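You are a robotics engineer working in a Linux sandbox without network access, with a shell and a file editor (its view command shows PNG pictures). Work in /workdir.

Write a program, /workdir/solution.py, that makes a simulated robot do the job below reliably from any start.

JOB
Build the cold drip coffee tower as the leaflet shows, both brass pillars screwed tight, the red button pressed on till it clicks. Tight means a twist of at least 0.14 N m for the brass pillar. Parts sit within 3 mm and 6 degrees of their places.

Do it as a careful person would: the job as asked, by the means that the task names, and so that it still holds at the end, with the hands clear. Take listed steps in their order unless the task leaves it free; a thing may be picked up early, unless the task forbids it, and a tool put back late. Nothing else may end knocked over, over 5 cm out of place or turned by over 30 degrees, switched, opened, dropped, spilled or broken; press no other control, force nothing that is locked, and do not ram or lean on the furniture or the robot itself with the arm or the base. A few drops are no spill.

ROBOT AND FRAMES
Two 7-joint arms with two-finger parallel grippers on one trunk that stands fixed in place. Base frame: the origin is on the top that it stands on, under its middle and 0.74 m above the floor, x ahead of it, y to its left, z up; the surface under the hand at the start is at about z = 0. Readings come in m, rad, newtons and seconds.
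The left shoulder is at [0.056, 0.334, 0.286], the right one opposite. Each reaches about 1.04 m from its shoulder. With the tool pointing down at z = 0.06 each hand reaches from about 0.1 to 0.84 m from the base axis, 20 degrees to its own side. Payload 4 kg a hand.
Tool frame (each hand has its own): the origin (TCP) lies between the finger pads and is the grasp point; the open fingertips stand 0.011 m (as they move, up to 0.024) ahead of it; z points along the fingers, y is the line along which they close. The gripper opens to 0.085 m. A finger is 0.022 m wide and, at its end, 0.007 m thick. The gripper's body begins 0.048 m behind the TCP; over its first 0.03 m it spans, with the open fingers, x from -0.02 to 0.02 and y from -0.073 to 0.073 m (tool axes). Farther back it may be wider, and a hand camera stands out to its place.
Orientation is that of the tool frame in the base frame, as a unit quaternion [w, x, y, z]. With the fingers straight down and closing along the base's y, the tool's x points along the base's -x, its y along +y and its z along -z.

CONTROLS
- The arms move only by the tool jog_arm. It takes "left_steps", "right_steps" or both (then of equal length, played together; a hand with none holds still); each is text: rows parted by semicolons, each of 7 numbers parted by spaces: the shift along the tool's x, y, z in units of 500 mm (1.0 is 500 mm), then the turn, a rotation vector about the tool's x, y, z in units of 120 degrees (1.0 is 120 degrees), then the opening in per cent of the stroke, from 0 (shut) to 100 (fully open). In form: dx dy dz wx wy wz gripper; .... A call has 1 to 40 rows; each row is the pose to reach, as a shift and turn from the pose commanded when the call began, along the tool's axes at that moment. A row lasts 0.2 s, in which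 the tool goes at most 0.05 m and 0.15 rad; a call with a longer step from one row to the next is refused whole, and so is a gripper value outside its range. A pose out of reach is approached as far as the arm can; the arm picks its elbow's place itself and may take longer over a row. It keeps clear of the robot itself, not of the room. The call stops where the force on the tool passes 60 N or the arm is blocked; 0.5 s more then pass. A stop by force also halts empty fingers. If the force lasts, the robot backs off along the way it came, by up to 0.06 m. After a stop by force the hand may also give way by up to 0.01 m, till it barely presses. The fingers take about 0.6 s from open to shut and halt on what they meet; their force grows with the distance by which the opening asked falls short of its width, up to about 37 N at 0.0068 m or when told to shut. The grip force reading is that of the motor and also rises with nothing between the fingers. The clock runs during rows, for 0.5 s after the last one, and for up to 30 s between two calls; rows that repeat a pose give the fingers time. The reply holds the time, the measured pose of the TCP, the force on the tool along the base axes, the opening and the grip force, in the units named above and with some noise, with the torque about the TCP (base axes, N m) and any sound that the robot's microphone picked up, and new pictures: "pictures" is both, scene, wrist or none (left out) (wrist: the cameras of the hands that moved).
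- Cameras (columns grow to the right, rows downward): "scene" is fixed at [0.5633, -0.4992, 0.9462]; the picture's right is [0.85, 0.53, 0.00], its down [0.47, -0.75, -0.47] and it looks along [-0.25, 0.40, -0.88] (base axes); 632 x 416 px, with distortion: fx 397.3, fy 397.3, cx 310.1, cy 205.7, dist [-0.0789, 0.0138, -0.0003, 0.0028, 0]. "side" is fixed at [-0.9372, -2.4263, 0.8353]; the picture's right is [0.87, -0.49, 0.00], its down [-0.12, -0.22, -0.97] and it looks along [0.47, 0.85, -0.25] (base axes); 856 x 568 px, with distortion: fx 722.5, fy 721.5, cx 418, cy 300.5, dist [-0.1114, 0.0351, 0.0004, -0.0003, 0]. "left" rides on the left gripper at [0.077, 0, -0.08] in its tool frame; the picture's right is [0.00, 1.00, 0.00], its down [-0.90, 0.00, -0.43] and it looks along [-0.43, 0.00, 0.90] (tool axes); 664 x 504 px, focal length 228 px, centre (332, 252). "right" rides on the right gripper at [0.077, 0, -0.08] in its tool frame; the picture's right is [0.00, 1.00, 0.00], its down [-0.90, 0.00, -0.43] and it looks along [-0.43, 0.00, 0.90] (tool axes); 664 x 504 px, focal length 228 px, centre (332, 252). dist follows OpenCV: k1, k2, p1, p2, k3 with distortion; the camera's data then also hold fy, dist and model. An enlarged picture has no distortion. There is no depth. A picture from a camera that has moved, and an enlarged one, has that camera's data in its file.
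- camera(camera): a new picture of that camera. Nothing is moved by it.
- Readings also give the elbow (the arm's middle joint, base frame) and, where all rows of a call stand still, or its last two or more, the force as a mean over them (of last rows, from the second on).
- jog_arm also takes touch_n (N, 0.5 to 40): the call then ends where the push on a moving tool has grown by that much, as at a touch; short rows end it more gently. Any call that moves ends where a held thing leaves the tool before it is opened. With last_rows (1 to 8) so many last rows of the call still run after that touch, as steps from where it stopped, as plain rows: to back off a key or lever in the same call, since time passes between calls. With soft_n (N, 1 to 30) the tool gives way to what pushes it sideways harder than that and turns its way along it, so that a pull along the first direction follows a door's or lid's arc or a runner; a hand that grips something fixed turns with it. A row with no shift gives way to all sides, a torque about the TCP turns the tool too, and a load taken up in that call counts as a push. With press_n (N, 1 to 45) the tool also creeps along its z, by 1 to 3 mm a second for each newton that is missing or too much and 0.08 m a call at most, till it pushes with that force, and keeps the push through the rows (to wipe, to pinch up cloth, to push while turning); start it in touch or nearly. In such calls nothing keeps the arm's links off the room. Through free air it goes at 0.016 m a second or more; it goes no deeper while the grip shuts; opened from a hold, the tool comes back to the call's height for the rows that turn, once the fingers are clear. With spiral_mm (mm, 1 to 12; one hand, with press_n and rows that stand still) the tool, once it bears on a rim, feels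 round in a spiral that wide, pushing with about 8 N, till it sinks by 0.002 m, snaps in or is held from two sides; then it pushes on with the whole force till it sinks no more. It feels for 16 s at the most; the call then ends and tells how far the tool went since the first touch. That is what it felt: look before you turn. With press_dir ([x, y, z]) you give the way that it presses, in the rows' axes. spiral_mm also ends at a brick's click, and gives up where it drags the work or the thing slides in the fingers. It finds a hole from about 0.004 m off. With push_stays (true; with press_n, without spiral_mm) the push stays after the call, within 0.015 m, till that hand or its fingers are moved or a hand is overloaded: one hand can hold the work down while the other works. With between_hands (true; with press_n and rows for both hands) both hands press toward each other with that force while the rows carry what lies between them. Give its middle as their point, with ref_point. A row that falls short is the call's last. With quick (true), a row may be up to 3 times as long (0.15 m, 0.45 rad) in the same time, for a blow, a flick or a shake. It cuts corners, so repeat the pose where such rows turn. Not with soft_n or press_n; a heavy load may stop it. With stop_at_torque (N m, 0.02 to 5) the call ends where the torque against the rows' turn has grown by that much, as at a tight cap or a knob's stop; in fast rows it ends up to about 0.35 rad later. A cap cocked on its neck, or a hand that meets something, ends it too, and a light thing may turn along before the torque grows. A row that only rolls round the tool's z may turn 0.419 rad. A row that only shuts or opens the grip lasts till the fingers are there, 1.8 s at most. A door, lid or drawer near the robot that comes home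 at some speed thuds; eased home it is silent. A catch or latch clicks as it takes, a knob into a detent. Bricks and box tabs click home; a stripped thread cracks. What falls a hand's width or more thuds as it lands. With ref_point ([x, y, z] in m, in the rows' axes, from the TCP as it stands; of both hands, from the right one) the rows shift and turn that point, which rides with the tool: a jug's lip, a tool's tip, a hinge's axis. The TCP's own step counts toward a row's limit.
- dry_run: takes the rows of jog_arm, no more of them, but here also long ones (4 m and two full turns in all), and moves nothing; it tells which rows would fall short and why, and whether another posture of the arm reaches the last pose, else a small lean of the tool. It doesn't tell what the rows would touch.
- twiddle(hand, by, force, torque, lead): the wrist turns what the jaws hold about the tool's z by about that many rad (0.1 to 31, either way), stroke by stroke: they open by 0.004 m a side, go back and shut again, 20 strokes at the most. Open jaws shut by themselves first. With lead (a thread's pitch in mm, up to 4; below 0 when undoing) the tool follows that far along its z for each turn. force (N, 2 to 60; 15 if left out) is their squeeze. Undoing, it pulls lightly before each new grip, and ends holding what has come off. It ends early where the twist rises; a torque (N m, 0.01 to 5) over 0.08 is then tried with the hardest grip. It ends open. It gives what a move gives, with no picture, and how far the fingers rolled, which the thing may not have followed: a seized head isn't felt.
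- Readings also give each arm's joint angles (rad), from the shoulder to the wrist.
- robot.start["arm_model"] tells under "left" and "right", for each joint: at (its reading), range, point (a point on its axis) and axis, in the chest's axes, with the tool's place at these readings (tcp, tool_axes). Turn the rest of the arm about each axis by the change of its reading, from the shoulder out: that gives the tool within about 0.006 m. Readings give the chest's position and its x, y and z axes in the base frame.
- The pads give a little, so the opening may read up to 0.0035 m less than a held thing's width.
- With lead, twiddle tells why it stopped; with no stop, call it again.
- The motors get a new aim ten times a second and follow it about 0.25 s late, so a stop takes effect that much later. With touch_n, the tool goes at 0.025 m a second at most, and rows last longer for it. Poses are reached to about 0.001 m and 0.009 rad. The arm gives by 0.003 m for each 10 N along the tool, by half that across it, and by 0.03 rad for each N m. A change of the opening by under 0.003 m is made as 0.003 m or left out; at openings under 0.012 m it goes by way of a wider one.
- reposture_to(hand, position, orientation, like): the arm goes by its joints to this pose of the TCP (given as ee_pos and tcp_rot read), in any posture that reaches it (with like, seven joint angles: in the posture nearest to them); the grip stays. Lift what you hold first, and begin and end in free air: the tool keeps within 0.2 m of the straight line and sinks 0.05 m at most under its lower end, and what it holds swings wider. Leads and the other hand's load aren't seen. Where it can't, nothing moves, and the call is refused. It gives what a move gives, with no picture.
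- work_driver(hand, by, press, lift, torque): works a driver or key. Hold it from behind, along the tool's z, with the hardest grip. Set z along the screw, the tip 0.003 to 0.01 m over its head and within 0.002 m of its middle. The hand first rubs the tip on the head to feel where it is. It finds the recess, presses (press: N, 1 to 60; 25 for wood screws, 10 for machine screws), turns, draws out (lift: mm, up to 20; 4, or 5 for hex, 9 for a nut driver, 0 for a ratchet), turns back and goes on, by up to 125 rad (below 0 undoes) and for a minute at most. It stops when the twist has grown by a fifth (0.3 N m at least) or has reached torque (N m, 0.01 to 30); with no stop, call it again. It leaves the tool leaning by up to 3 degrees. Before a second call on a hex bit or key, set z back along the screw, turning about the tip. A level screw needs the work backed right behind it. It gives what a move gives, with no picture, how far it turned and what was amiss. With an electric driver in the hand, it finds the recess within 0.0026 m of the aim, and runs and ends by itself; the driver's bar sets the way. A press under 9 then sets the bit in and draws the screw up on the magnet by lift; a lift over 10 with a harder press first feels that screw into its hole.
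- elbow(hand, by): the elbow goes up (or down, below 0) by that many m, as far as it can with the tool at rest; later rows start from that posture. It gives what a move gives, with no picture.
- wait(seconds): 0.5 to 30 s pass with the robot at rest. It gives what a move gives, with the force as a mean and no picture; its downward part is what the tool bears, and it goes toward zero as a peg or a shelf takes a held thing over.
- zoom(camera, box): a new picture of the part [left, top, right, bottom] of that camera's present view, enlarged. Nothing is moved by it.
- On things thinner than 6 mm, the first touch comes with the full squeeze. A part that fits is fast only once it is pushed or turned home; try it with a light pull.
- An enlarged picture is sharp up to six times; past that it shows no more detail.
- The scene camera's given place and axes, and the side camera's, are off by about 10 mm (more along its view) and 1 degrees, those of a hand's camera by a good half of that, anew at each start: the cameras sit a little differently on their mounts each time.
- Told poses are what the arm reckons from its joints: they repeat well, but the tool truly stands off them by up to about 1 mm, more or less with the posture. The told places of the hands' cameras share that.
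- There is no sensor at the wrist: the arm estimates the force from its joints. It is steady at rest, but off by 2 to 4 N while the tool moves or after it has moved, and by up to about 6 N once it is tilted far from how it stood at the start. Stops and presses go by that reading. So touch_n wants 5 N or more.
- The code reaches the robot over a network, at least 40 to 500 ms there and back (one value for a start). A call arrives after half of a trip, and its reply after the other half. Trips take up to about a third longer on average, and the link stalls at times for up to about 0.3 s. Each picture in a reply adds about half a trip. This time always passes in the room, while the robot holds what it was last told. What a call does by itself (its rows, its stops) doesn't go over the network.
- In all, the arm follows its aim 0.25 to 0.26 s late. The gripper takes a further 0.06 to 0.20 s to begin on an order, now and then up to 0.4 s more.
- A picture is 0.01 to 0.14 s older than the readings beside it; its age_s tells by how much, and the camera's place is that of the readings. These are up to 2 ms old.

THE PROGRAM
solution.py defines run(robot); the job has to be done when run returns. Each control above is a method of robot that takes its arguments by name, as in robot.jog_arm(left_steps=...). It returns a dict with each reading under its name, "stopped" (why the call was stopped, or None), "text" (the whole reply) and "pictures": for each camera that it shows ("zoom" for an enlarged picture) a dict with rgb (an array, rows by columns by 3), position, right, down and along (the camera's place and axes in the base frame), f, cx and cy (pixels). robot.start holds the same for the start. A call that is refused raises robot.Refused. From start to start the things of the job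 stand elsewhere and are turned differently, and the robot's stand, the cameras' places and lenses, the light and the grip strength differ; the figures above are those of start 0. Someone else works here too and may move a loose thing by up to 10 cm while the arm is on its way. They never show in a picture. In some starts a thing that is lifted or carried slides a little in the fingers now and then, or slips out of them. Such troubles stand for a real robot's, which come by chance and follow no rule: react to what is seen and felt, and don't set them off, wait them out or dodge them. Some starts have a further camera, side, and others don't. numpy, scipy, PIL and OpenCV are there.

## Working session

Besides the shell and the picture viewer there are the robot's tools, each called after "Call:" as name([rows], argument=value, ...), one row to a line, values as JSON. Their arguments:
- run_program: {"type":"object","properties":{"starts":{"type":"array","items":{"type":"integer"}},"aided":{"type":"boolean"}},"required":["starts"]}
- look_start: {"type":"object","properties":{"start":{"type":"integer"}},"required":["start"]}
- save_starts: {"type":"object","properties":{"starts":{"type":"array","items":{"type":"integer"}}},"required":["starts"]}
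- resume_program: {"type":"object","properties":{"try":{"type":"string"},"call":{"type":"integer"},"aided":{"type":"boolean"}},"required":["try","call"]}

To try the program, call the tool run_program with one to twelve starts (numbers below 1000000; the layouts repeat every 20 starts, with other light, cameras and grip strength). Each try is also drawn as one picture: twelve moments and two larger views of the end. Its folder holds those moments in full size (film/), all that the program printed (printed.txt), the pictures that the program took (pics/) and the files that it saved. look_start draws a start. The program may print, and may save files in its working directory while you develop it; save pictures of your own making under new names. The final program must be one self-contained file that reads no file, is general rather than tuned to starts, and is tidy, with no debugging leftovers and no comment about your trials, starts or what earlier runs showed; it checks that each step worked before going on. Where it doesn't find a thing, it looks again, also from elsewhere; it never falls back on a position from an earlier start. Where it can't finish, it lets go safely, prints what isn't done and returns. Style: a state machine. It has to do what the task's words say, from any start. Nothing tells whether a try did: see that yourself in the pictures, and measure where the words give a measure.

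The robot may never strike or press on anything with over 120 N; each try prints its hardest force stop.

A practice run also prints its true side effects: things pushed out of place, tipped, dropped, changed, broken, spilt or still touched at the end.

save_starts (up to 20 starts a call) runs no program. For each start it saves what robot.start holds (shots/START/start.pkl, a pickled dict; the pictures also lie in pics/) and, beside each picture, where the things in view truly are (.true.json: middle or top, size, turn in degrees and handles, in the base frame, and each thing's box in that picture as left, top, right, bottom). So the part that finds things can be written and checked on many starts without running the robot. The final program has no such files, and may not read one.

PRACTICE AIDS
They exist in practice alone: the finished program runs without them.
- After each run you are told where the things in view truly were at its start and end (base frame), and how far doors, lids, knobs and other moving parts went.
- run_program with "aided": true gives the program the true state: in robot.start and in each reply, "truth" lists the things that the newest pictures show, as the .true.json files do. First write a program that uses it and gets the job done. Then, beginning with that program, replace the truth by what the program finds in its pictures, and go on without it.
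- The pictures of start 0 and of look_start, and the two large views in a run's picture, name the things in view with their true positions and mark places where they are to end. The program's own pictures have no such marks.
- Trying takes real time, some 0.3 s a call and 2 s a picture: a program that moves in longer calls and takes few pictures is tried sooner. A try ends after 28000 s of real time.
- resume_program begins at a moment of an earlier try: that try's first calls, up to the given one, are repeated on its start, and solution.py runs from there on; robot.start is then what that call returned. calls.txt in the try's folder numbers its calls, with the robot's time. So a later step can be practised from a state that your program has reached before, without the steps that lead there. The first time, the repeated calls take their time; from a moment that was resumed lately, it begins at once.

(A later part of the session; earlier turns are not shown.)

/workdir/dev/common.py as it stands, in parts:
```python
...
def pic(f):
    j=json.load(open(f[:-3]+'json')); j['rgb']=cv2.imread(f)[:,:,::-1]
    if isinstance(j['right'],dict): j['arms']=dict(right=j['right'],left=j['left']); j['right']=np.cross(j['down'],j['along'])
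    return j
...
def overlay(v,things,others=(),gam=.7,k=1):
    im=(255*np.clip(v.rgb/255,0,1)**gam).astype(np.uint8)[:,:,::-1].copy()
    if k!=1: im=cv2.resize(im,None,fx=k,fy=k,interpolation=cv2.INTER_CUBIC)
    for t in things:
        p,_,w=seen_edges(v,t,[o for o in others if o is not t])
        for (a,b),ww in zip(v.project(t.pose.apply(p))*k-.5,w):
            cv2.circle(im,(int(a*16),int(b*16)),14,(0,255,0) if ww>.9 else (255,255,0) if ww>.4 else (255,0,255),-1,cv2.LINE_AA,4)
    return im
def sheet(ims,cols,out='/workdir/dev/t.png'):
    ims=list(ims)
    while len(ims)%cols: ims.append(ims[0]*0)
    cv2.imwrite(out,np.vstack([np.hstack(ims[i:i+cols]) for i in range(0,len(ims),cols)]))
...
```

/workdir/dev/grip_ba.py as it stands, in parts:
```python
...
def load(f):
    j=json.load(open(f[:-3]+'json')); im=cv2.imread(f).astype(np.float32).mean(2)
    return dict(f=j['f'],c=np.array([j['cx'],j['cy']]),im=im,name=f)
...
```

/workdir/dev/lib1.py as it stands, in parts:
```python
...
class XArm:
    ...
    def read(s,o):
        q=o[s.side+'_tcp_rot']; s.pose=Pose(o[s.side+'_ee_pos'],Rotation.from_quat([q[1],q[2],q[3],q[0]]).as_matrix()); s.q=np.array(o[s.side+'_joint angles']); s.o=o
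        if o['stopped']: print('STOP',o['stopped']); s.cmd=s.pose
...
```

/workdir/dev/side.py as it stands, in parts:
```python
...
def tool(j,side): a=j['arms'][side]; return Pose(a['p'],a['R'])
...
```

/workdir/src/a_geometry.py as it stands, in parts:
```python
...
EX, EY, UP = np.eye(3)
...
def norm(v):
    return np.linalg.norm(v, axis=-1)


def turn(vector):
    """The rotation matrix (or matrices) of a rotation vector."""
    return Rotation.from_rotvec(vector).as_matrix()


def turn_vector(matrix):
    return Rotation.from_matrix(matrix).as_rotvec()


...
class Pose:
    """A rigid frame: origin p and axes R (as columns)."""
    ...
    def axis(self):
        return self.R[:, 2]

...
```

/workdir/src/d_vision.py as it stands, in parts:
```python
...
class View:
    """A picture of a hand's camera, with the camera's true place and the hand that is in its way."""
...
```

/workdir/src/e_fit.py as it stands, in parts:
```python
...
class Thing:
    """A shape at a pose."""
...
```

View /tmp/g.png

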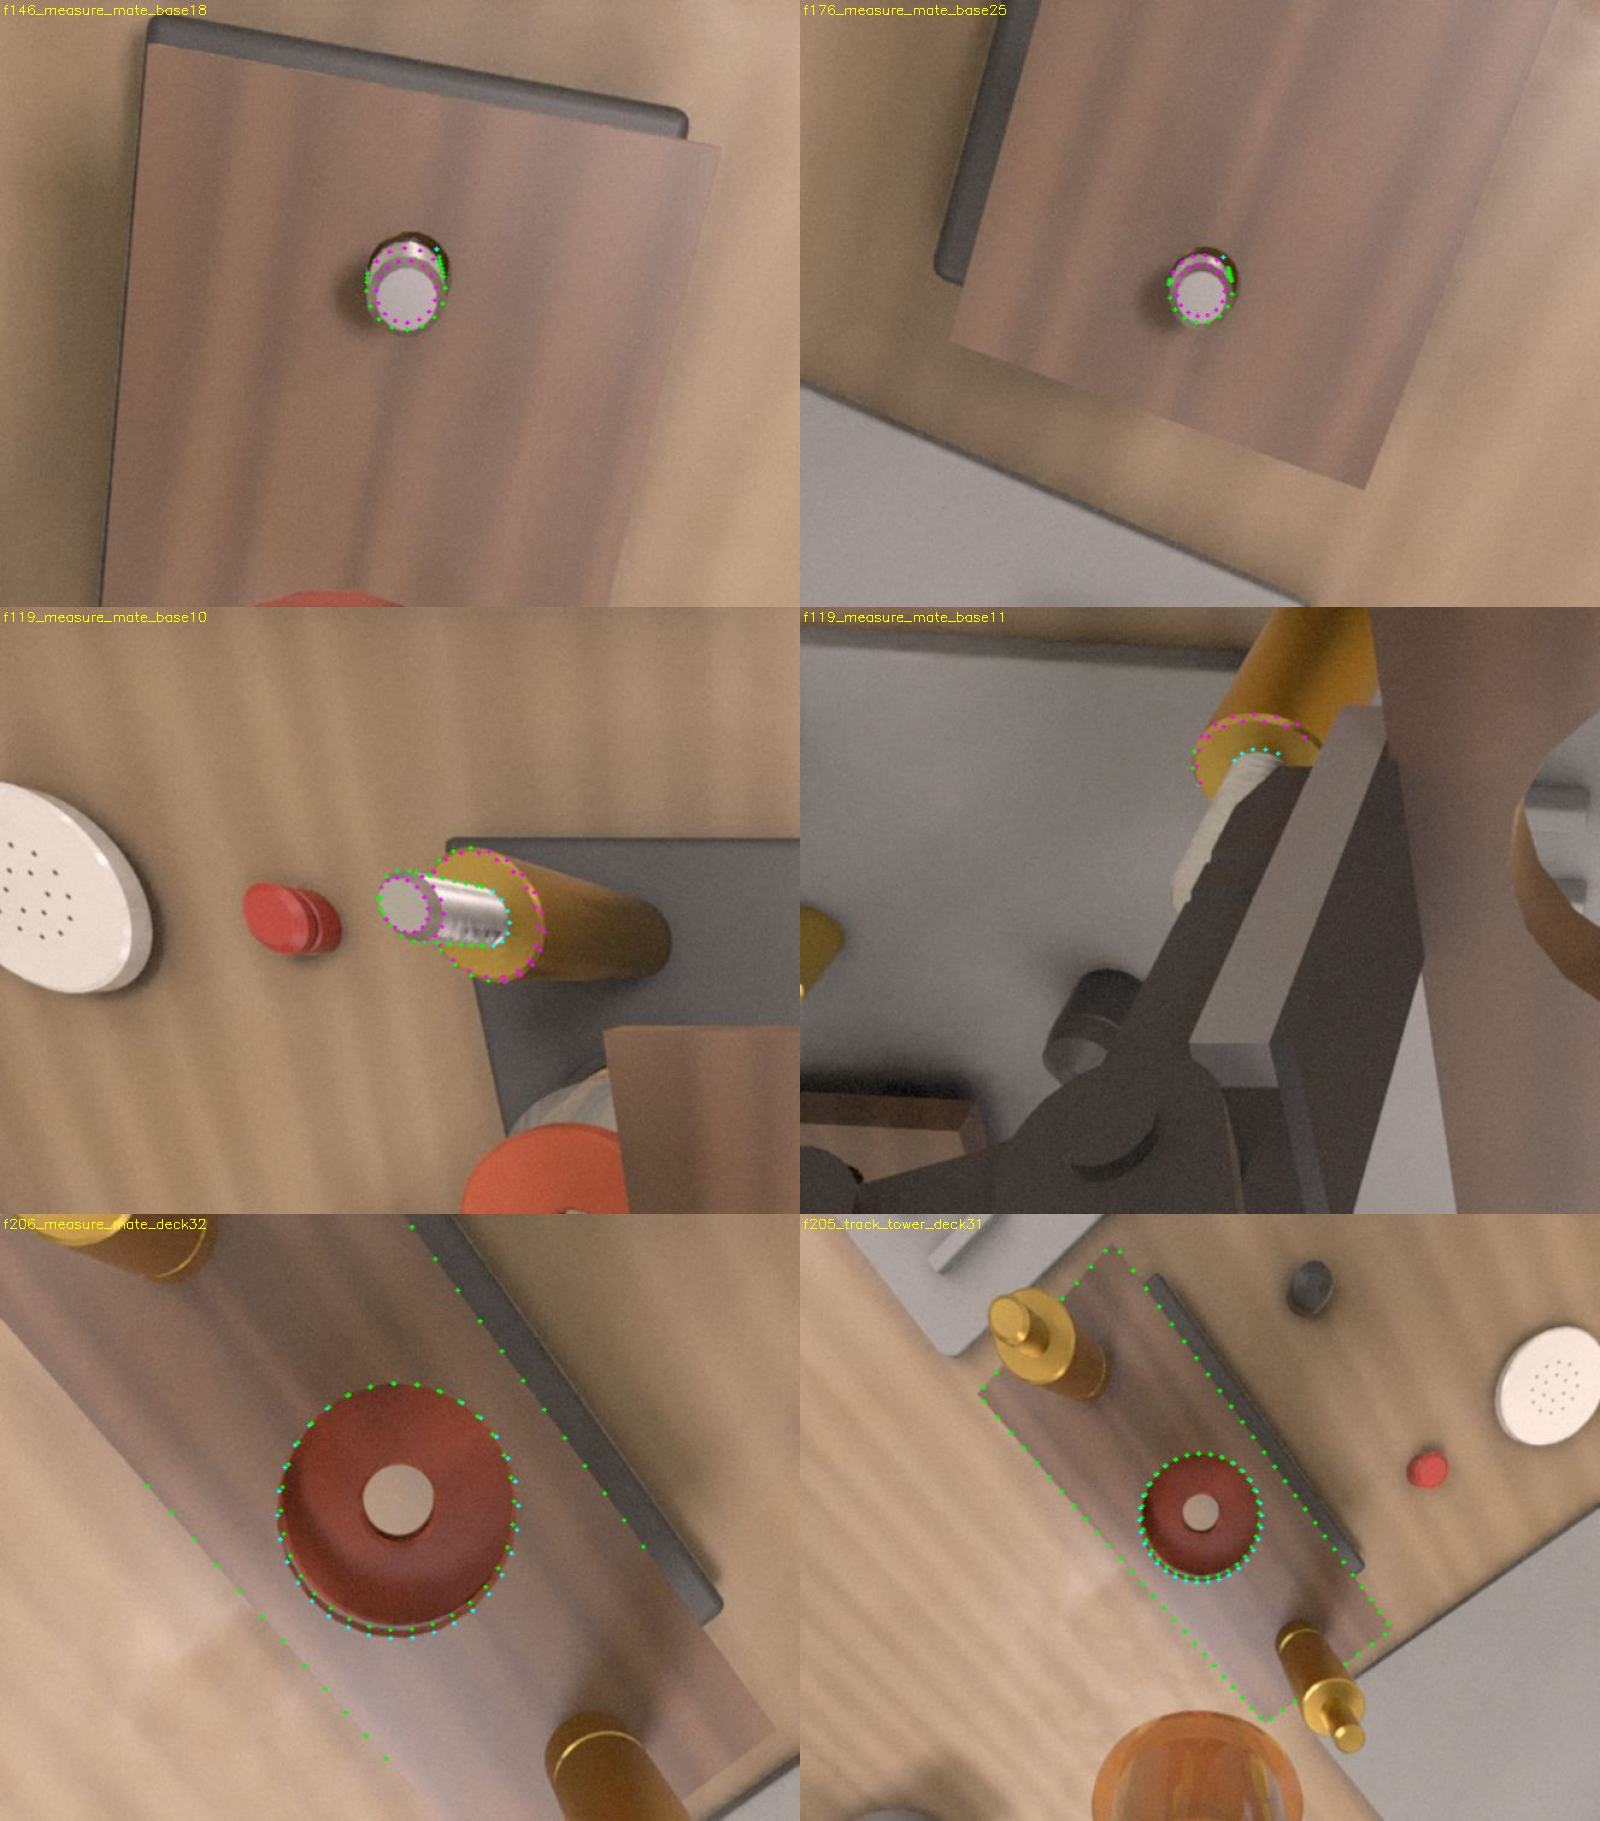

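```bash
cd /workdir && ls runs/014_start0/film; python3 - <<'E'
import pickle,json
c=pickle.load(open('runs/014_start0/calls.pkl','rb'))
for x in c[-9:]:
    n,name,k,o=x
    print(n,name,o.get('left_ee_pos'),o.get('left_grip_width'),o.get('left_gripper_force'),o.get('left_wrist_force'))
print(c[-1][3]['text'])
t=json.load(open('shots/0/pics/000_scene.true.json')) if 0 else None
E
ls shots/0 shots/0/pics; grep -o '"name": "amber[^}]*' shots/0/pics/*scene*.true.json | head -2
```

```text
00_0s.png
01_17s.png
02_72s.png
03_89s.png
04_107s.png
05_130s.png
06_164s.png
07_196s.png
08_231s.png
09_329s.png
10_494s.png
11_590s.png
200 jog_arm [0.2005, -0.2038, 0.0896] 0.066 0.1 [1.1, -0.8, -1.2]
201 jog_arm [0.2013, -0.2036, 0.0479] 0.066 0.1 [0.9, -0.6, 1.5]
202 jog_arm [0.2013, -0.2038, 0.0483] 0.0411 36.0 [1.1, -0.5, 1.4]
203 jog_arm [0.2008, -0.2041, 0.078] 0.0411 9.4 [0.3, -0.9, -0.2]
204 jog_arm [0.2607, 0.0158, 0.2589] 0.0411 36.1 [1.3, -2.9, 0.0]
205 zoom None None None None
206 zoom None None None None
207 jog_arm [0.2986, 0.0606, 0.2582] 0.0411 36.3 [-0.3, -0.7, 0.1]
208 jog_arm [0.2994, 0.0599, 0.1654] 0.0411 36.5 [-1.0, 0.3, 0.9]
time: 590.2
left_ee_pos: [0.2994, 0.0599, 0.1654]
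left_tcp_rot: [0.0, 0.905, 0.426, 0.0]
left_wrist_force: [-1.0, 0.3, 0.9]
left_ft_torque: [0.01, -0.05, -0.03]
left_grip_width: 0.0411
left_gripper_force: 36.5
left_joint angles: [0.576, 0.335, -0.34, 1.99, 0.148, 0.841, -1.876]
left_elbow: [0.1779, 0.2611, 0.684]
right_ee_pos: [0.4125, -0.1366, 0.1859]
right_tcp_rot: [-0.095, 0.851, -0.49, -0.163]
right_wrist_force: [0.1, 0.3, 1.8]
right_ft_torque: [-0.12, -0.09, -0.07]
right_grip_width: 0.0853
right_gripper_force: 0.1
right_joint angles: [-0.044, 0.459, -0.372, 1.806, -0.25, 1.004, -1.201]
right_elbow: [0.244, -0.344, 0.6641]
left joints allow a turn about the tool's z of: [6.109, -2.618]
chest position: [-0.0, -0.0002, 0.2857]
chest axes: [[1.0, 0.0, 0.0], [0.0, 1.0, 0.0], [0.0, 0.0, 1.0]]
stopped in row 20 (left hand): the force on the tool changed by as much as was asked; the commanded pose now lies on the row's line, as far along as the tool got
shots/0:
pics
start.pkl

shots/0/pics:
000_left.json
000_left.png
000_left.true.json
000_right.json
000_right.png
000_right.true.json
000_scene.json
000_scene.png
000_scene.true.json
000_side.json
000_side.png
000_side.true.json
"name": "amber coffee chamber", "centre": [0.2, -0.205, 0.026], "size": [0.052, 0.052, 0.052], "yaw": 171.0, "tilt": 0, "foot_top_z": [0.0, 0.052], "box": [240, 210, 260, 233]
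```

```bash
cd /workdir && cat dev/common.py; cat runs/014_start0/pics/241_zoom.json | head -c 1500; python3 - <<'E'
import pickle,json
for d in ('013_start0','014_start0'):
    c=pickle.load(open(f'/workdir/runs/{d}/calls.pkl','rb'))
    for n,name,k,o in c:
        if isinstance(o,dict):
            for s in('left','right'):
                if o.get(s+'_gripper_force',0)>1: print(d,n,name,s,o[s+'_gripper_force'],o[s+'_grip_width'],o[s+'_ee_pos'][2],end=' | ')
    print()
E
```

```text
import sys,glob,json,pickle,os,time
for _f in sorted(glob.glob('/workdir/src/*.py')): exec(compile(open(_f).read(),_f,'exec'))
np.set_printoptions(precision=3,suppress=True,linewidth=170)
def pic(f):
    j=json.load(open(f[:-3]+'json')); j['rgb']=cv2.imread(f)[:,:,::-1]
    if isinstance(j['right'],dict): j['arms']=dict(right=j['right'],left=j['left']); j['right']=np.cross(j['down'],j['along'])
    return j
def mstr(m): return np.r_[m.p*1000,np.degrees(turn_vector(m.R))]
_M={}
def mount_of(d,side):
    if (d,side) not in _M: _M[d,side]=calibrate([View(pic(f'{d}/pics/000_{side}.png')),View(pic(f'{d}/cal_{side}.png'))])[0]
    return _M[d,side]
def truth(s):
    return list({(t['name'],tuple(t['centre'])):t for f in glob.glob(f'/workdir/shots/{s%20}/pics/*.true.json') for t in json.load(open(f))['things']}.values())
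def overlay(v,things,others=(),gam=.7,k=1):
    im=(255*np.clip(v.rgb/255,0,1)**gam).astype(np.uint8)[:,:,::-1].copy()
    if k!=1: im=cv2.resize(im,None,fx=k,fy=k,interpolation=cv2.INTER_CUBIC)
    for t in things:
        p,_,w=seen_edges(v,t,[o for o in others if o is not t])
        for (a,b),ww in zip(v.project(t.pose.apply(p))*k-.5,w):
            cv2.circle(im,(int(a*16),int(b*16)),14,(0,255,0) if ww>.9 else (255,255,0) if ww>.4 else (255,0,255),-1,cv2.LINE_AA,4)
    return im
def sheet(ims,cols,out='/workdir/dev/t.png'):
    ims=list(ims)
    while len(ims)%cols: ims.append(ims[0]*0)
    cv2.imwrite(out,np.vstack([np.hstack(ims[i:i+cols]) for i in range(0,len(ims),cols)]))
def pstr(p): return f'{p.p*1000} tilt {np.degrees(p.axis[:2])} yaw {np.degrees(p.yaw):.2f}'
KIND={'drip tower base':'base','cork coaster':'coaster','glass carafe':'carafe','carafe collar':'collar','walnut deck':'deck','pillar finial':'finial','amber coffee chamber':'chamber','stem filter':'filter','drip spreader':'spreader','drip valve seat':'seat','valve rod':'rod','blue water tank':'tank','tank lid':'lid','brass pillar':'pillar'}
def true_things(s):
    out=[]
    for t in truth(s):
        k=KIND.get(t['name'],'button'); th=Thing(k,upright(np.array(t['centre'])-SHAPES[k].middle,np.radians(t['yaw']))); th.tilt=t['tilt']; out.append(th)
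    return out
def survey006(st):
    d=f'runs/006_start{st}/pics'; V=[]
    for side,z in(('right','001'),('left','002')):
        m=calibrate([View(pic(f'{d}/000_{side}.png')),View(pic(f'{d}/{z}_zoom.png'))])[0]
        g=white_balance(View(pic(f'{d}/000_{side}.png'),m)); V+=[View(pic(f),m,gain=g,robot_blocks=COLS) for f in sorted(glob.glob(f'{d}/0*_{side}.png'))]
    return V
def topview(V,z=0.008,x=(-.05,.8),y=(-.65,.75),res=.001):
    g=np.stack(np.meshgrid(np.arange(x[1],x[0],-res),np.arange(y[1],y[0],-res),[z],indexing='ij'),-1)[:,:,0]; acc=0;n=0
    for v in V:
        uv=v.project(g); w=(v.shows(uv)&~v.hides(g)&(v.camera.local(g)[...,2]>.05))/norm(g-v.camera.p)**14
        acc=acc+sample(v.rgb,uv)*w[...,None]; n=n+w
    im=(255*(acc/(n[...,None]+1e-9)/255)**.7).astype(np.uint8)[:,:,::-1].copy()
    for a in np.arange(-.6,.8,.1):
        r,c=int((x[1]-a)/res),int((y[1]-a)/res); cv2.line(im,(0,r),(9999,r),(255,0,255),1); cv2.line(im,(c,0),(c,9999),(255,0,255),1); cv2.putText(im,f'{a:.1f}',(c,10),0,.4,(0,0,255)); cv2.putText(im,f'{a:.1f}',(0,r),0,.4,(0,0,255))
    return im

COLS=[np.concatenate([swept((r,z),np.arange(12)*np.pi/6) for z in (z0,z0+.05)])+[x,y,0] for x,y,r,h in((.056,.334,.05,.35),(.056,-.334,.05,.35),(0,0,.06,.1)) for z0 in np.arange(0,h,.05)]
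{"position": [0.3097, 0.0752, 0.339], "right": [0.7713, -0.6365, -0.0], "down": [-0.5743, -0.696, 0.4311], "along": [-0.2744, -0.3325, -0.9023], "f": 509.4, "cx": 324.3, "cy": 438.3, "age_s": 0.112}013_start0 38 jog_arm left 36.1 0.058 0.0386 | 013_start0 39 jog_arm left 35.8 0.058 0.0682 | 013_start0 40 jog_arm left 36.0 0.058 0.1584 | 013_start0 43 jog_arm left 35.5 0.058 0.1581 | 013_start0 44 jog_arm left 36.6 0.058 0.0513 | 013_start0 47 jog_arm left 36.0 0.058 0.0471 | 013_start0 48 jog_arm left 36.4 0.058 0.0461 | 013_start0 49 jog_arm left 36.6 0.058 0.0462 | 013_start0 50 jog_arm left 36.2 0.058 0.0461 | 013_start0 51 jog_arm left 36.3 0.058 0.0407 | 013_start0 65 jog_arm right 36.4 0.0551 0.0443 | 013_start0 66 jog_arm right 36.7 0.0551 0.0748 | 013_start0 67 jog_arm right 36.2 0.0551 0.1712 | 013_start0 70 jog_arm right 36.0 0.0551 0.172 | 013_start0 71 jog_arm right 35.7 0.0551 0.0689 | 013_start0 74 jog_arm right 36.2 0.0551 0.0649 | 013_start0 75 jog_arm right 35.9 0.0551 0.0647 | 013_start0 76 jog_arm right 36.1 0.0551 0.0603 | 013_start0 89 jog_arm right 4.4 0.0439 0.0335 | 
014_start0 89 jog_arm right 10.4 0.0429 0.0351 | 014_start0 90 jog_arm right 10.2 0.0429 0.0656 | 014_start0 91 jog_arm right 10.1 0.0429 0.1648 | 014_start0 94 jog_arm right 10.0 0.0429 0.1648 | 014_start0 95 jog_arm right 9.8 0.0429 0.1156 | 014_start0 98 jog_arm right 9.7 0.0429 0.1087 | 014_start0 99 jog_arm right 10.6 0.0429 0.1005 | 014_start0 114 jog_arm left 35.8 0.0601 0.0331 | 014_start0 115 jog_arm left 36.5 0.0601 0.0634 | 014_start0 116 jog_arm left 36.1 0.0601 0.1529 | 014_start0 120 jog_arm left 35.9 0.0601 0.1528 | 014_start0 121 jog_arm left 36.2 0.0601 0.1539 | 014_start0 122 jog_arm left 36.6 0.0601 0.1457 | 014_start0 125 jog_arm left 36.8 0.0601 0.1413 | 014_start0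 126 jog_arm left 35.9 0.0601 0.1171 | 014_start0 142 jog_arm left 25.6 0.0179 0.0612 | 014_start0 143 jog_arm left 25.0 0.0179 0.0914 | 014_start0 144 jog_arm left 25.0 0.0179 0.1912 | 014_start0 147 jog_arm left 25.0 0.0179 0.1909 | 014_start0 148 jog_arm left 25.4 0.0179 0.1906 | 014_start0 149 jog_arm left 25.0 0.0179 0.191 | 014_start0 150 jog_arm left 25.0 0.0179 0.1826 | 014_start0 153 jog_arm left 25.6 0.0179 0.1781 | 014_start0 154 jog_arm left 25.1 0.0179 0.1768 | 014_start0 155 jog_arm left 25.4 0.0179 0.1741 | 014_start0 156 jog_arm left 25.6 0.0179 0.1661 | 014_start0 172 jog_arm left 29.2 0.0179 0.0613 | 014_start0 173 jog_arm left 28.8 0.0179 0.0911 | 014_start0 174 jog_arm left 28.3 0.0179 0.2641 | 014_start0 177 jog_arm left 28.7 0.0179 0.2647 | 014_start0 178 jog_arm left 29.5 0.0179 0.2641 | 014_start0 179 jog_arm left 28.6 0.0179 0.1824 | 014_start0 182 jog_arm left 28.5 0.0179 0.1774 | 014_start0 183 jog_arm left 29.5 0.0179 0.1774 | 014_start0 184 jog_arm left 29.2 0.0179 0.1782 | 014_start0 185 jog_arm left 29.3 0.0179 0.1662 | 014_start0 202 jog_arm left 36.0 0.0411 0.0483 | 014_start0 203 jog_arm left 9.4 0.0411 0.078 | 014_start0 204 jog_arm left 36.1 0.0411 0.2589 | 014_start0 207 jog_arm left 36.3 0.0411 0.2582 | 014_start0 208 jog_arm left 36.5 0.0411 0.1654 | 
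```

```bash
cd /workdir && python3 - <<'E'
exec(open('dev/common.py').read())
S=pickle.load(open('runs/014_start0/snaps.pkl','rb')); s=list(S.values())[-1]
m=Pose(*s['arms'][1][:2])
v=View(pic('runs/014_start0/pics/241_zoom.png'),m,0.041)
ims=[]
for sl in (0,0.012,0.0235):
    t=Thing('chamber',Pose(v.tool.p-UP*(0.048+sl)))
    ims.append(overlay(v,[t])[250:])
sheet(ims,1,'/tmp/g.png')
E
```

```text
(no output)
```

View /tmp/g.png

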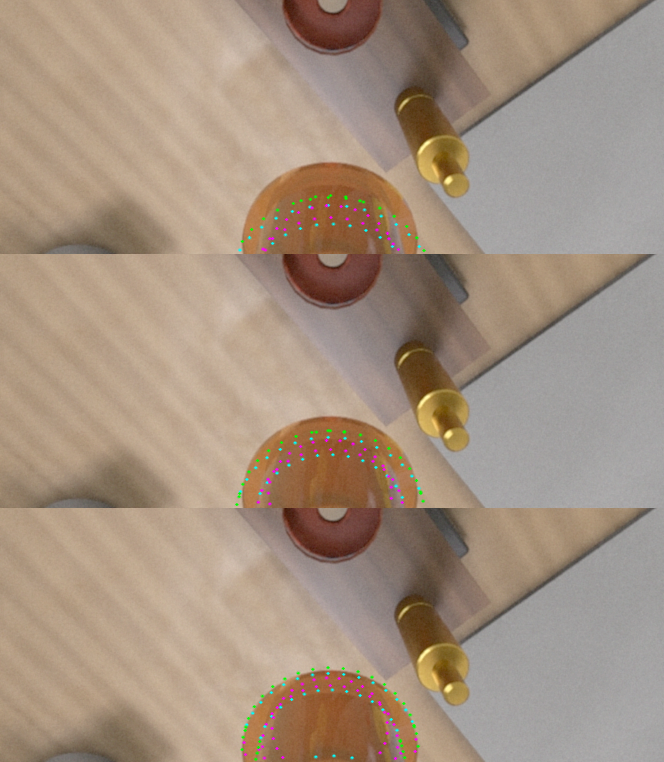

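```bash
cd /workdir && python3 - <<'E'
exec(open('dev/common.py').read())
c=pickle.load(open('runs/014_start0/calls.pkl','rb'))
prev=None
for n,name,k,o in c:
    if name=='jog_arm' and 'left_steps' in k:
        w,x,y,z=o['left_tcp_rot']; P=Pose(o['left_ee_pos'],Rotation.from_quat([x,y,z,w]).as_matrix())
        rows=np.array([r.split() for r in k['left_steps'].split(';')],float)
        if 143<n<190 or 115<n<128: print(n,len(rows),'ask',(prev.R@rows[-1,:3])*500,'rot',np.degrees(prev.R@rows[-1,3:6]*np.radians(120)),'got',(P.p-prev.p)*1000,'at',P.p*1000,'ax',np.degrees(P.axis[:2]),o['left_wrist_force'],(o['stopped'] or '')[:18])
        prev=P
E
```

```text
116 28 ask [-125.935 -281.118   90.366] rot [  -0.248    0.017 -175.925] got [-125.7 -281.2   89.5] at [237.1  89.2 152.9] ax [-0.162 -0.001] [0.5, 0.2, 0.3] 
120 2 ask [ 61.259 -28.314  -0.342] rot [0.    0.    0.047] got [ 62.5 -28.5  -0.1] at [299.6  60.7 152.8] ax [-0.003  0.324] [-1.2, -0.5, 0.6] 
121 1 ask [-1.078 -0.389  0.29 ] rot [0. 0. 0.] got [-1.4 -0.8  1.1] at [298.2  59.9 153.9] ax [0.161 0.163] [-0.1, 0.1, 0.1] 
122 2 ask [ 0.     0.022 -8.019] rot [0. 0. 0.] got [ 0.2  0.1 -8.2] at [298.4  60.  145.7] ax [0.161 0.163] [-0.6, -0.4, 0.4] 
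125 1 ask [-0.053 -1.785 -3.883] rot [-0.118 -0.21   0.122] got [-0.1 -1.6 -4.4] at [298.3  58.4 141.3] ax [ 0.407 -0.24 ] [0.3, 1.7, -1.6] 
126 15 ask [  0.018  -0.063 -28.108] rot [0. 0. 0.] got [ -0.3   0.  -24.2] at [298.   58.4 117.1] ax [0.404 0.084] [-0.9, -1.2, 2.0] stopped in row 15 
127 1 ask [0. 0. 0.] rot [0. 0. 0.] got [0. 0. 0.] at [298.   58.4 117.1] ax [0.404 0.084] [0.5, -1.3, 1.5] 
144 10 ask [-157.357 -130.421   99.825] rot [ -0.183  -0.129 -29.902] got [-157.3 -130.3   99.8] at [288.9  60.  191.2] ax [ 0.088 -0.074] [0.6, 1.6, -2.2] 
147 2 ask [ 10.886 -59.645  -0.178] rot [0. 0. 0.] got [ 10.8 -59.7  -0.3] at [299.7   0.3 190.9] ax [ 0.088 -0.074] [-0.9, -0.7, -2.7] 
148 1 ask [ 0.227  0.663 -0.302] rot [0. 0. 0.] got [ 1.2  0.7 -0.3] at [300.9   1.  190.6] ax [ 0.088 -0.073] [-2.3, 0.4, -1.0] 
149 1 ask [-0.971 -0.041 -0.005] rot [0. 0. 0.] got [-1.  -0.9  0.4] at [299.9   0.1 191. ] ax [ 0.088 -0.074] [-1.4, 0.9, -0.3] 
150 2 ask [ 0.007  0.025 -8.074] rot [0. 0. 0.] got [-0.3  0.9 -8.4] at [299.6   1.  182.6] ax [ 0.088 -0.074] [-1.4, -0.2, -0.3] 
153 1 ask [ 0.038 -0.035 -4.972] rot [ 0.397 -0.047  0.001] got [-0.2  0.3 -4.5] at [299.4   1.3 178.1] ax [ 0.088 -0.074] [0.1, -1.6, 0.6] 
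154 1 ask [ 0.562 -0.389 -0.55 ] rot [0. 0. 0.] got [ 0.5 -0.7 -1.3] at [299.9   0.6 176.8] ax [ 0.088 -0.074] [-0.6, -0.1, -0.7] 
155 10 ask [  0.001  -0.073 -19.251] rot [0. 0. 0.] got [ 0.1  0.  -2.7] at [300.    0.6 174.1] ax [ 0.088 -0.074] [-1.4, -0.5, 2.4] stopped in row 4 (
156 3 ask [0. 0. 0.] rot [0. 0. 0.] got [-0.9  2.1 -8. ] at [299.1   2.7 166.1] ax [ 0.249 -0.059] [1.0, -0.5, 1.5] stopped in row 3 (
159 1 ask [0. 0. 0.] rot [0. 0. 0.] got [ 0.6  0.1 -5.1] at [299.7   2.8 161. ] ax [-0.161 -0.716] [-0.1, -0.8, 0.6] 
160 4 ask [ 0.222  0.987 79.015] rot [0. 0. 0.] got [ 0.1  0.9 79.3] at [299.8   3.7 240.3] ax [ 0.001 -0.734] [-1.6, -1.2, -2.4] 
161 1 ask [0. 0. 0.] rot [0. 0. 0.] got [ 0.  -0.1  0.1] at [299.8   3.6 240.4] ax [-0.161 -0.716] [-0.6, -1.0, -1.0] 
165 8 ask [150.556 241.221 -85.015] rot [ 0.739  0.179 52.662] got [150.6 241.6 -85.1] at [450.4 245.2 155.3] ax [ 0.007 -0.256] [-1.0, -1.3, -0.3] 
168 1 ask [ -0.767   0.508 -24.082] rot [0. 0. 0.] got [ -0.5   0.2 -23.7] at [449.9 245.4 131.6] ax [-0.048 -0.104] [-1.7, -1.2, -1.1] 
170 1 ask [-0.103  0.285 -0.   ] rot [0. 0. 0.] got [-0.4  0.2 -0.1] at [449.5 245.6 131.5] ax [-0.048 -0.104] [0.1, -0.6, -0.4] 
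171 15 ask [ -0.06   -0.128 -70.354] rot [0. 0. 0.] got [ -0.1   0.6 -70.6] at [449.4 246.2  60.9] ax [-0.048 -0.104] [-0.4, -1.1, 2.3] 
172 1 ask [0. 0. 0.] rot [0. 0. 0.] got [ 0.1 -0.1  0.4] at [449.5 246.1  61.3] ax [-0.048 -0.104] [-0.6, -1.5, 2.3] 
173 3 ask [ 0.025  0.054 30.   ] rot [0. 0. 0.] got [-0.1 -0.3 29.8] at [449.4 245.8  91.1] ax [-0.048 -0.104] [0.5, -0.5, -2.7] 
174 10 ask [-172.719  -70.141  174.308] rot [ -0.111   0.03  -20.055] got [-171.8  -70.6  173. ] at [277.6 175.2 264.1] ax [0.066 0.094] [0.6, -0.1, -1.1] 
177 2 ask [ 21.075 -56.734  -0.119] rot [0. 0. 0.] got [ 20.  -56.    0.6] at [297.6 119.2 264.7] ax [0.131 0.188] [-1.1, -0.4, -0.3] 
178 1 ask [ 0.277 -0.749 -0.102] rot [0. 0. 0.] got [ 0.7 -1.1 -0.6] at [298.3 118.1 264.1] ax [0.132 0.188] [-1.2, -0.7, -0.5] 
179 17 ask [  0.304   0.383 -81.814] rot [0. 0. 0.] got [  0.1  -0.2 -81.7] at [298.4 117.9 182.4] ax [0.197 0.282] [0.9, 0.9, -1.2] 
182 1 ask [-0.123 -0.121 -5.177] rot [ 0.222 -0.146  0.   ] got [-0.6 -0.7 -5. ] at [297.8 117.2 177.4] ax [0.132 0.188] [0.9, -0.1, -0.9] 
183 1 ask [-0.074  1.096  0.21 ] rot [0. 0. 0.] got [0.3 1.8 0. ] at [298.1 119.  177.4] ax [0.131 0.188] [-0.4, -1.3, -0.9] 
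184 1 ask [-0.372 -0.704  0.209] rot [0. 0. 0.] got [-1.2 -0.8  0.8] at [296.9 118.2 178.2] ax [0.132 0.188] [0.5, -1.2, -2.3] 
185 11 ask [  0.024   0.017 -20.59 ] rot [0. 0. 0.] got [  0.4   1.4 -12. ] at [297.3 119.6 166.2] ax [0.197 0.282] [-1.2, 0.0, 1.7] stopped in row 8 (
188 1 ask [0. 0. 0.] rot [0. 0. 0.] got [-0.1 -1.1 -6.1] at [297.2 118.5 160.1] ax [ 0.353 -0.451] [1.2, -1.5, 0.2] 
189 5 ask [-0.494  0.631 80.058] rot [0. 0. 0.] got [-0.7  0.5 79.9] at [296.5 119.  240. ] ax [ 0.353 -0.451] [0.3, -0.8, -1.3] 
```

```bash
cd /workdir && python3 - <<'E'
exec(open('dev/common.py').read())
out=[]
for d in ('013_start0','014_start0'):
  c=pickle.load(open(f'runs/{d}/calls.pkl','rb'))
  for side in('left','right'):
    cmd=None; seq=[]
    for n,name,k,o in c:
        if not isinstance(o,dict) or side+'_tcp_rot' not in o: continue
        w,x,y,z=o[side+'_tcp_rot']; P=Pose(o[side+'_ee_pos'],Rotation.from_quat([x,y,z,w]).as_matrix())
        if cmd is None: cmd=P; continue
        if name=='jog_arm' and side+'_steps' in k:
            r=np.array([r.split() for r in k[side+'_steps'].split(';')],float)[-1]
            cmd=cmd*Pose(r[:3]*.5,turn(r[3:6]*np.radians(120)))
            if o['stopped'] or 'press_n' in k: cmd=P; print('  reset'); continue
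            print(d[:3],side,n,f'len {norm(r[:3])*500:6.1f}','e',np.round((P.p-cmd.p)*1000,1),'r',np.round(np.degrees(turn_vector(P.R@cmd.R.T)),2))
        elif k.get('hand')==side: cmd=P; print('  reset',name)
E
```

```text
013 left 6 len   18.2 e [-0.1 -0.6  0.1] r [-0.11 -0.11  0.  ]
013 left 20 len   91.0 e [ 0.4 -0.5 -0.4] r [0.26 0.02 0.19]
  reset elbow
013 left 24 len  231.1 e [-0.  -1.2 -1.2] r [-0.31  0.07  0.07]
013 left 27 len  332.4 e [ 0.3 -0.2 -0.3] r [-0.32  0.04 -0.1 ]
013 left 31 len  174.9 e [ 0.3 -0.1  0.3] r [-0.29  0.14 -0.01]
013 left 34 len   93.5 e [ 0.1 -1.2 -0.5] r [-0.29  0.14 -0.01]
013 left 36 len    0.3 e [ 1.2 -1.2  0.2] r [-0.36 -0.01 -0.01]
013 left 37 len   23.4 e [ 0.3 -0.8  0.2] r [-0.36 -0.01 -0.01]
013 left 38 len    0.0 e [ 0.4 -0.7  0.5] r [-0.25  0.03 -0.01]
013 left 39 len   30.0 e [ 0.4 -0.7  0.1] r [-0.36 -0.01 -0.01]
013 left 40 len  136.5 e [-0.4 -0.1  0.7] r [-0.37 -0.04 -0.1 ]
013 left 43 len   59.4 e [-0.5 -0.3  0.4] r [-0.3  -0.13 -0.1 ]
013 left 44 len  107.1 e [-0.1 -0.4  0.7] r [-0.37 -0.04 -0.19]
013 left 47 len    4.3 e [ 0.2 -0.8  0.8] r [-0.09 -0.07 -0.1 ]
013 left 48 len    1.1 e [-0.  -0.3  0.6] r [-0.12 -0.23 -0.1 ]
013 left 49 len    0.6 e [-0.2  0.   0.4] r [-0.12 -0.23 -0.1 ]
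013 left 50 len    0.4 e [ 0.  -0.8  0.2] r [-0.12 -0.23 -0.1 ]
  reset
013 left 52 len    0.0 e [0. 0. 0.] r [0. 0. 0.]
013 left 53 len  126.0 e [-0.3  0.1  0.2] r [-0.36  0.31 -0.  ]
013 left 54 len    0.0 e [ 0.2 -0.2 -0. ] r [-0.36  0.31 -0.  ]
013 left 57 len  229.0 e [ 0.2 -0.2 -1.1] r [-0.02  0.35 -0.03]
013 right 3 len    0.0 e [0.  0.  0.1] r [0. 0. 0.]
013 right 7 len  102.6 e [ 0.4 -0.3 -0.8] r [ 0.22  0.11 -0.22]
  reset elbow
013 right 11 len  278.9 e [1.  1.1 1.9] r [-0.47  0.26  0.13]
013 right 14 len  288.2 e [ 1.  -0.5  3. ] r [-0.15  0.18  0.26]
013 right 17 len  291.1 e [ 0.5 -1.3  1.3] r [-0.26  0.03  0.01]
013 right 30 len  234.5 e [-0.7 -0.7  0.8] r [-0.39  0.01  0.33]
013 right 58 len   94.8 e [ 0.1 -1.5  0.8] r [-0.14 -0.08  0.57]
013 right 61 len   53.9 e [-0.4 -1.4  1. ] r [-0.19  0.17  0.45]
013 right 63 len    0.1 e [-0.4 -1.6  0.7] r [-0.22  0.06  0.45]
013 right 64 len   57.4 e [-0.7 -2.1  0.3] r [-0.19  0.17  0.45]
013 right 65 len    0.0 e [-0.6 -2.1  0.6] r [-0.22  0.06  0.45]
013 right 66 len   30.0 e [-0.1 -1.9  1.1] r [-0.22  0.06  0.45]
013 right 67 len  279.0 e [-1.8 -1.1 -1.5] r [-0.59  0.1   0.36]
013 right 70 len   59.9 e [-1.9 -1.2 -0.7] r [-0.28  0.21  0.36]
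013 right 71 len  102.8 e [-1.5 -2.4 -1. ] r [-0.44  0.16  0.36]
013 right 74 len    4.8 e [-1.5 -2.6 -0.3] r [-0.34  0.03  0.26]
013 right 75 len    3.0 e [-1.2 -2.5 -0.9] r [-0.34  0.03  0.26]
  reset
013 right 77 len    0.0 e [-0.1 -0.1 -0.1] r [0. 0. 0.]
013 right 78 len  106.2 e [ 0.   0.3 -1.3] r [0. 0. 0.]
013 right 79 len    0.0 e [ 0.   0.3 -1.2] r [0. 0. 0.]
013 right 82 len  349.9 e [-0.6 -0.3 -0.9] r [ 0.36 -0.01 -0.24]
013 right 85 len   96.6 e [-0.2 -0.1 -0.9] r [-0.07  0.15 -0.24]
013 right 87 len    0.1 e [-0.2 -0.  -0.5] r [-0.11  0.04 -0.13]
013 right 88 len   23.9 e [-0.2  0.2 -0.5] r [-0.07  0.15 -0.13]
  reset
014 left 106 len  127.1 e [-0.  -0.1 -0.2] r [-0.16  0.   -0.05]
014 left 109 len   93.7 e [-0.5 -0.1 -0.4] r [ 0.    0.16 -0.21]
014 left 111 len    0.3 e [-0.6 -0.4  0.1] r [-0.16  0.   -0.18]
014 left 112 len    0.7 e [-0.3 -0.5  0.1] r [-0.16  0.   -0.18]
014 left 113 len   28.2 e [-0.3 -0.3 -0.1] r [-0.08  0.08 -0.18]
014 left 114 len    0.0 e [-0.3 -0.3  0.1] r [ 0.    0.16 -0.18]
014 left 115 len   30.0 e [-0.4 -0.4  0.4] r [ 0.    0.16 -0.18]
014 left 116 len  321.0 e [-0.8 -0.1 -0.1] r [-0.01  0.32  0.2 ]
014 left 120 len   67.5 e [ 0.5 -0.1 -0.2] r [0.32 0.16 0.15]
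014 left 121 len    1.2 e [ 0.2 -0.5  0.6] r [0.16 0.   0.24]
014 left 122 len    8.0 e [ 0.4 -0.4  0.4] r [0.16 0.   0.24]
014 left 125 len    4.3 e [ 0.4 -0.2 -0.1] r [-0.13 -0.04  0.03]
  reset
014 left 127 len    0.0 e [0. 0. 0.] r [0. 0. 0.]
014 left 128 len   49.3 e [-0.3  0.4  0.7] r [-0.08 -0.08 -0.  ]
014 left 129 len    0.0 e [-0.3  0.3  0.3] r [0. 0. 0.]
014 left 133 len  199.0 e [-0.1  0.7 -0.6] r [-0.35 -0.02  0.09]
014 left 136 len   24.0 e [-0.2 -0.1 -0.6] r [-0.24 -0.07 -0.02]
014 left 138 len    0.6 e [-0.  -0.6 -0.2] r [-0.4  -0.13 -0.02]
014 left 139 len    1.0 e [-0.   0.4 -1.1] r [-0.4  -0.13 -0.02]
014 left 140 len    1.4 e [ 0.4  0.1 -0.4] r [-0.29 -0.17 -0.02]
014 left 141 len   70.4 e [ 0.3 -0.8 -0.7] r [-0.24 -0.07 -0.02]
014 left 142 len    0.0 e [ 0.5 -0.8 -0.5] r [-0.4  -0.13 -0.02]
014 left 143 len   30.0 e [-0.4 -0.3 -0.3] r [-0.24 -0.07 -0.02]
014 left 144 len  227.5 e [-0.5  0.3  0. ] r [-0.02 -0.02  0.02]
014 left 147 len   60.6 e [-0.6  0.3 -0.1] r [-0.02 -0.02  0.02]
014 left 148 len    0.8 e [ 0.4  0.3 -0.1] r [-0.02 -0.02  0.09]
014 left 149 len    1.0 e [ 0.4 -0.6  0.3] r [-0.02 -0.02  0.02]
014 left 150 len    8.1 e [0.  0.3 0. ] r [-0.02 -0.02  0.02]
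014 left 153 len    5.0 e [-0.2  0.6  0.5] r [-0.41  0.03  0.02]
014 left 154 len    0.9 e [-0.3  0.3 -0.3] r [-0.41  0.03  0.02]
  reset
  reset
  reset twiddle
  reset twiddle
014 left 159 len    0.0 e [0.  0.1 0. ] r [0. 0. 0.]
014 left 160 len   79.0 e [-0.1  0.   0.3] r [-0.02 -0.16  0.07]
014 left 161 len    0.0 e [-0.1 -0.1  0.4] r [0. 0. 0.]
014 left 165 len  296.8 e [-0.1  0.3  0.3] r [-0.26 -0.01 -0.05]
014 left 168 len   24.1 e [ 0.2 -0.1  0.7] r [-0.1   0.05 -0.05]
014 left 170 len    0.3 e [-0.1 -0.2  0.6] r [-0.1   0.05 -0.05]
014 left 171 len   70.4 e [-0.2  0.4  0.3] r [-0.1   0.05 -0.05]
014 left 172 len    0.0 e [-0.1  0.3  0.7] r [-0.1   0.05 -0.05]
014 left 173 len   30.0 e [-0.2 -0.   0.5] r [-0.1   0.05 -0.05]
014 left 174 len  255.2 e [ 0.8  0.  -0.5] r [ 0.17 -0.15  0.  ]
014 left 177 len   60.5 e [-0.3  0.7  0.1] r [ 0.27 -0.21  0.16]
014 left 178 len    0.8 e [ 0.2  0.4 -0.4] r [ 0.27 -0.21  0.  ]
014 left 179 len   81.8 e [ 0.3  0.2 -0.3] r [ 0.36 -0.28  0.16]
014 left 182 len    5.2 e [-0.2 -0.3 -0.1] r [ 0.05 -0.07  0.  ]
014 left 183 len    1.1 e [ 0.2  0.4 -0.3] r [ 0.05 -0.07  0.16]
014 left 184 len    0.8 e [-0.7  0.3  0.3] r [ 0.05 -0.07  0.  ]
  reset
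  reset twiddle
  reset twiddle
014 left 188 len    0.0 e [0. 0. 0.] r [0. 0. 0.]
014 left 189 len   80.1 e [-0.2 -0.1 -0.2] r [0. 0. 0.]
014 left 190 len    0.0 e [-0.1 -0.3  0.3] r [0. 0. 0.]
014 left 193 len  189.3 e [-0.7  0.1 -0.3] r [ 0.04  0.25 -0.02]
014 left 195 len  511.9 e [ 0.6 -0.5  0.6] r [-0.13 -0.09  0.19]
014 left 198 len   66.3 e [ 0.5 -0.2  0.8] r [-0.13 -0.09  0.19]
014 left 200 len    0.3 e [ 0.3 -0.2  0.8] r [-0.13 -0.09  0.19]
014 left 201 len   40.9 e [ 1.1 -0.   0. ] r [-0.13 -0.09  0.19]
014 left 202 len    0.0 e [ 1.1 -0.2  0.4] r [-0.13 -0.09  0.19]
014 left 203 len   30.0 e [ 0.6 -0.5  0.1] r [-0.13 -0.09  0.19]
014 left 204 len  289.7 e [0.1 0.9 0.5] r [-0.04  0.16  0.38]
014 left 207 len   59.4 e [-0.2  0.2 -0.2] r [-0.04  0.16  0.27]
  reset
014 right 82 len  350.2 e [-0.5 -0.6  0.6] r [ 0.32 -0.12 -0.13]
014 right 85 len   96.7 e [ 0.2 -0.4  1.1] r [-0.07  0.15  0.01]
014 right 87 len    0.4 e [-0.3 -0.3  1.2] r [-0.11  0.04  0.01]
014 right 88 len   24.0 e [ 0.1 -0.   0.3] r [-0.11  0.04  0.01]
014 right 89 len    0.0 e [ 0.3 -0.   0.8] r [-0.11  0.04  0.01]
014 right 90 len   30.0 e [-0.6 -0.1  1.3] r [-0.11  0.04  0.01]
014 right 91 len  395.2 e [-0.7 -0.4  0.2] r [-0.14 -0.07 -0.03]
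014 right 94 len   60.4 e [-0.1  0.2  0.2] r [0.   0.01 0.08]
014 right 95 len   49.4 e [ 0.1 -0.1  0.4] r [-0.14 -0.07 -0.03]
014 right 98 len    6.7 e [ 0.4 -0.4  0.1] r [-0.18  0.05 -0.03]
  reset
014 right 100 len    0.0 e [-0.7 -0.6 -0.2] r [0. 0. 0.]
014 right 101 len   66.1 e [-0.4 -0.9  0.1] r [ 0.11 -0.03 -0.  ]
014 right 102 len    0.0 e [-0.6 -1.3 -0.3] r [0. 0. 0.]
014 right 105 len  227.8 e [ 0.2 -1.5 -0.3] r [ 0.01  0.08 -0.01]
014 right 132 len   57.1 e [-0.7 -0.8 -0.1] r [ 0.05 -0.08 -0.04]
014 right 164 len  115.9 e [-0.5 -0.9  0.6] r [-0.06 -0.04  0.03]
014 right 194 len   58.4 e [-0.5  0.8  0.7] r [-0.14  0.01  0.15]
```

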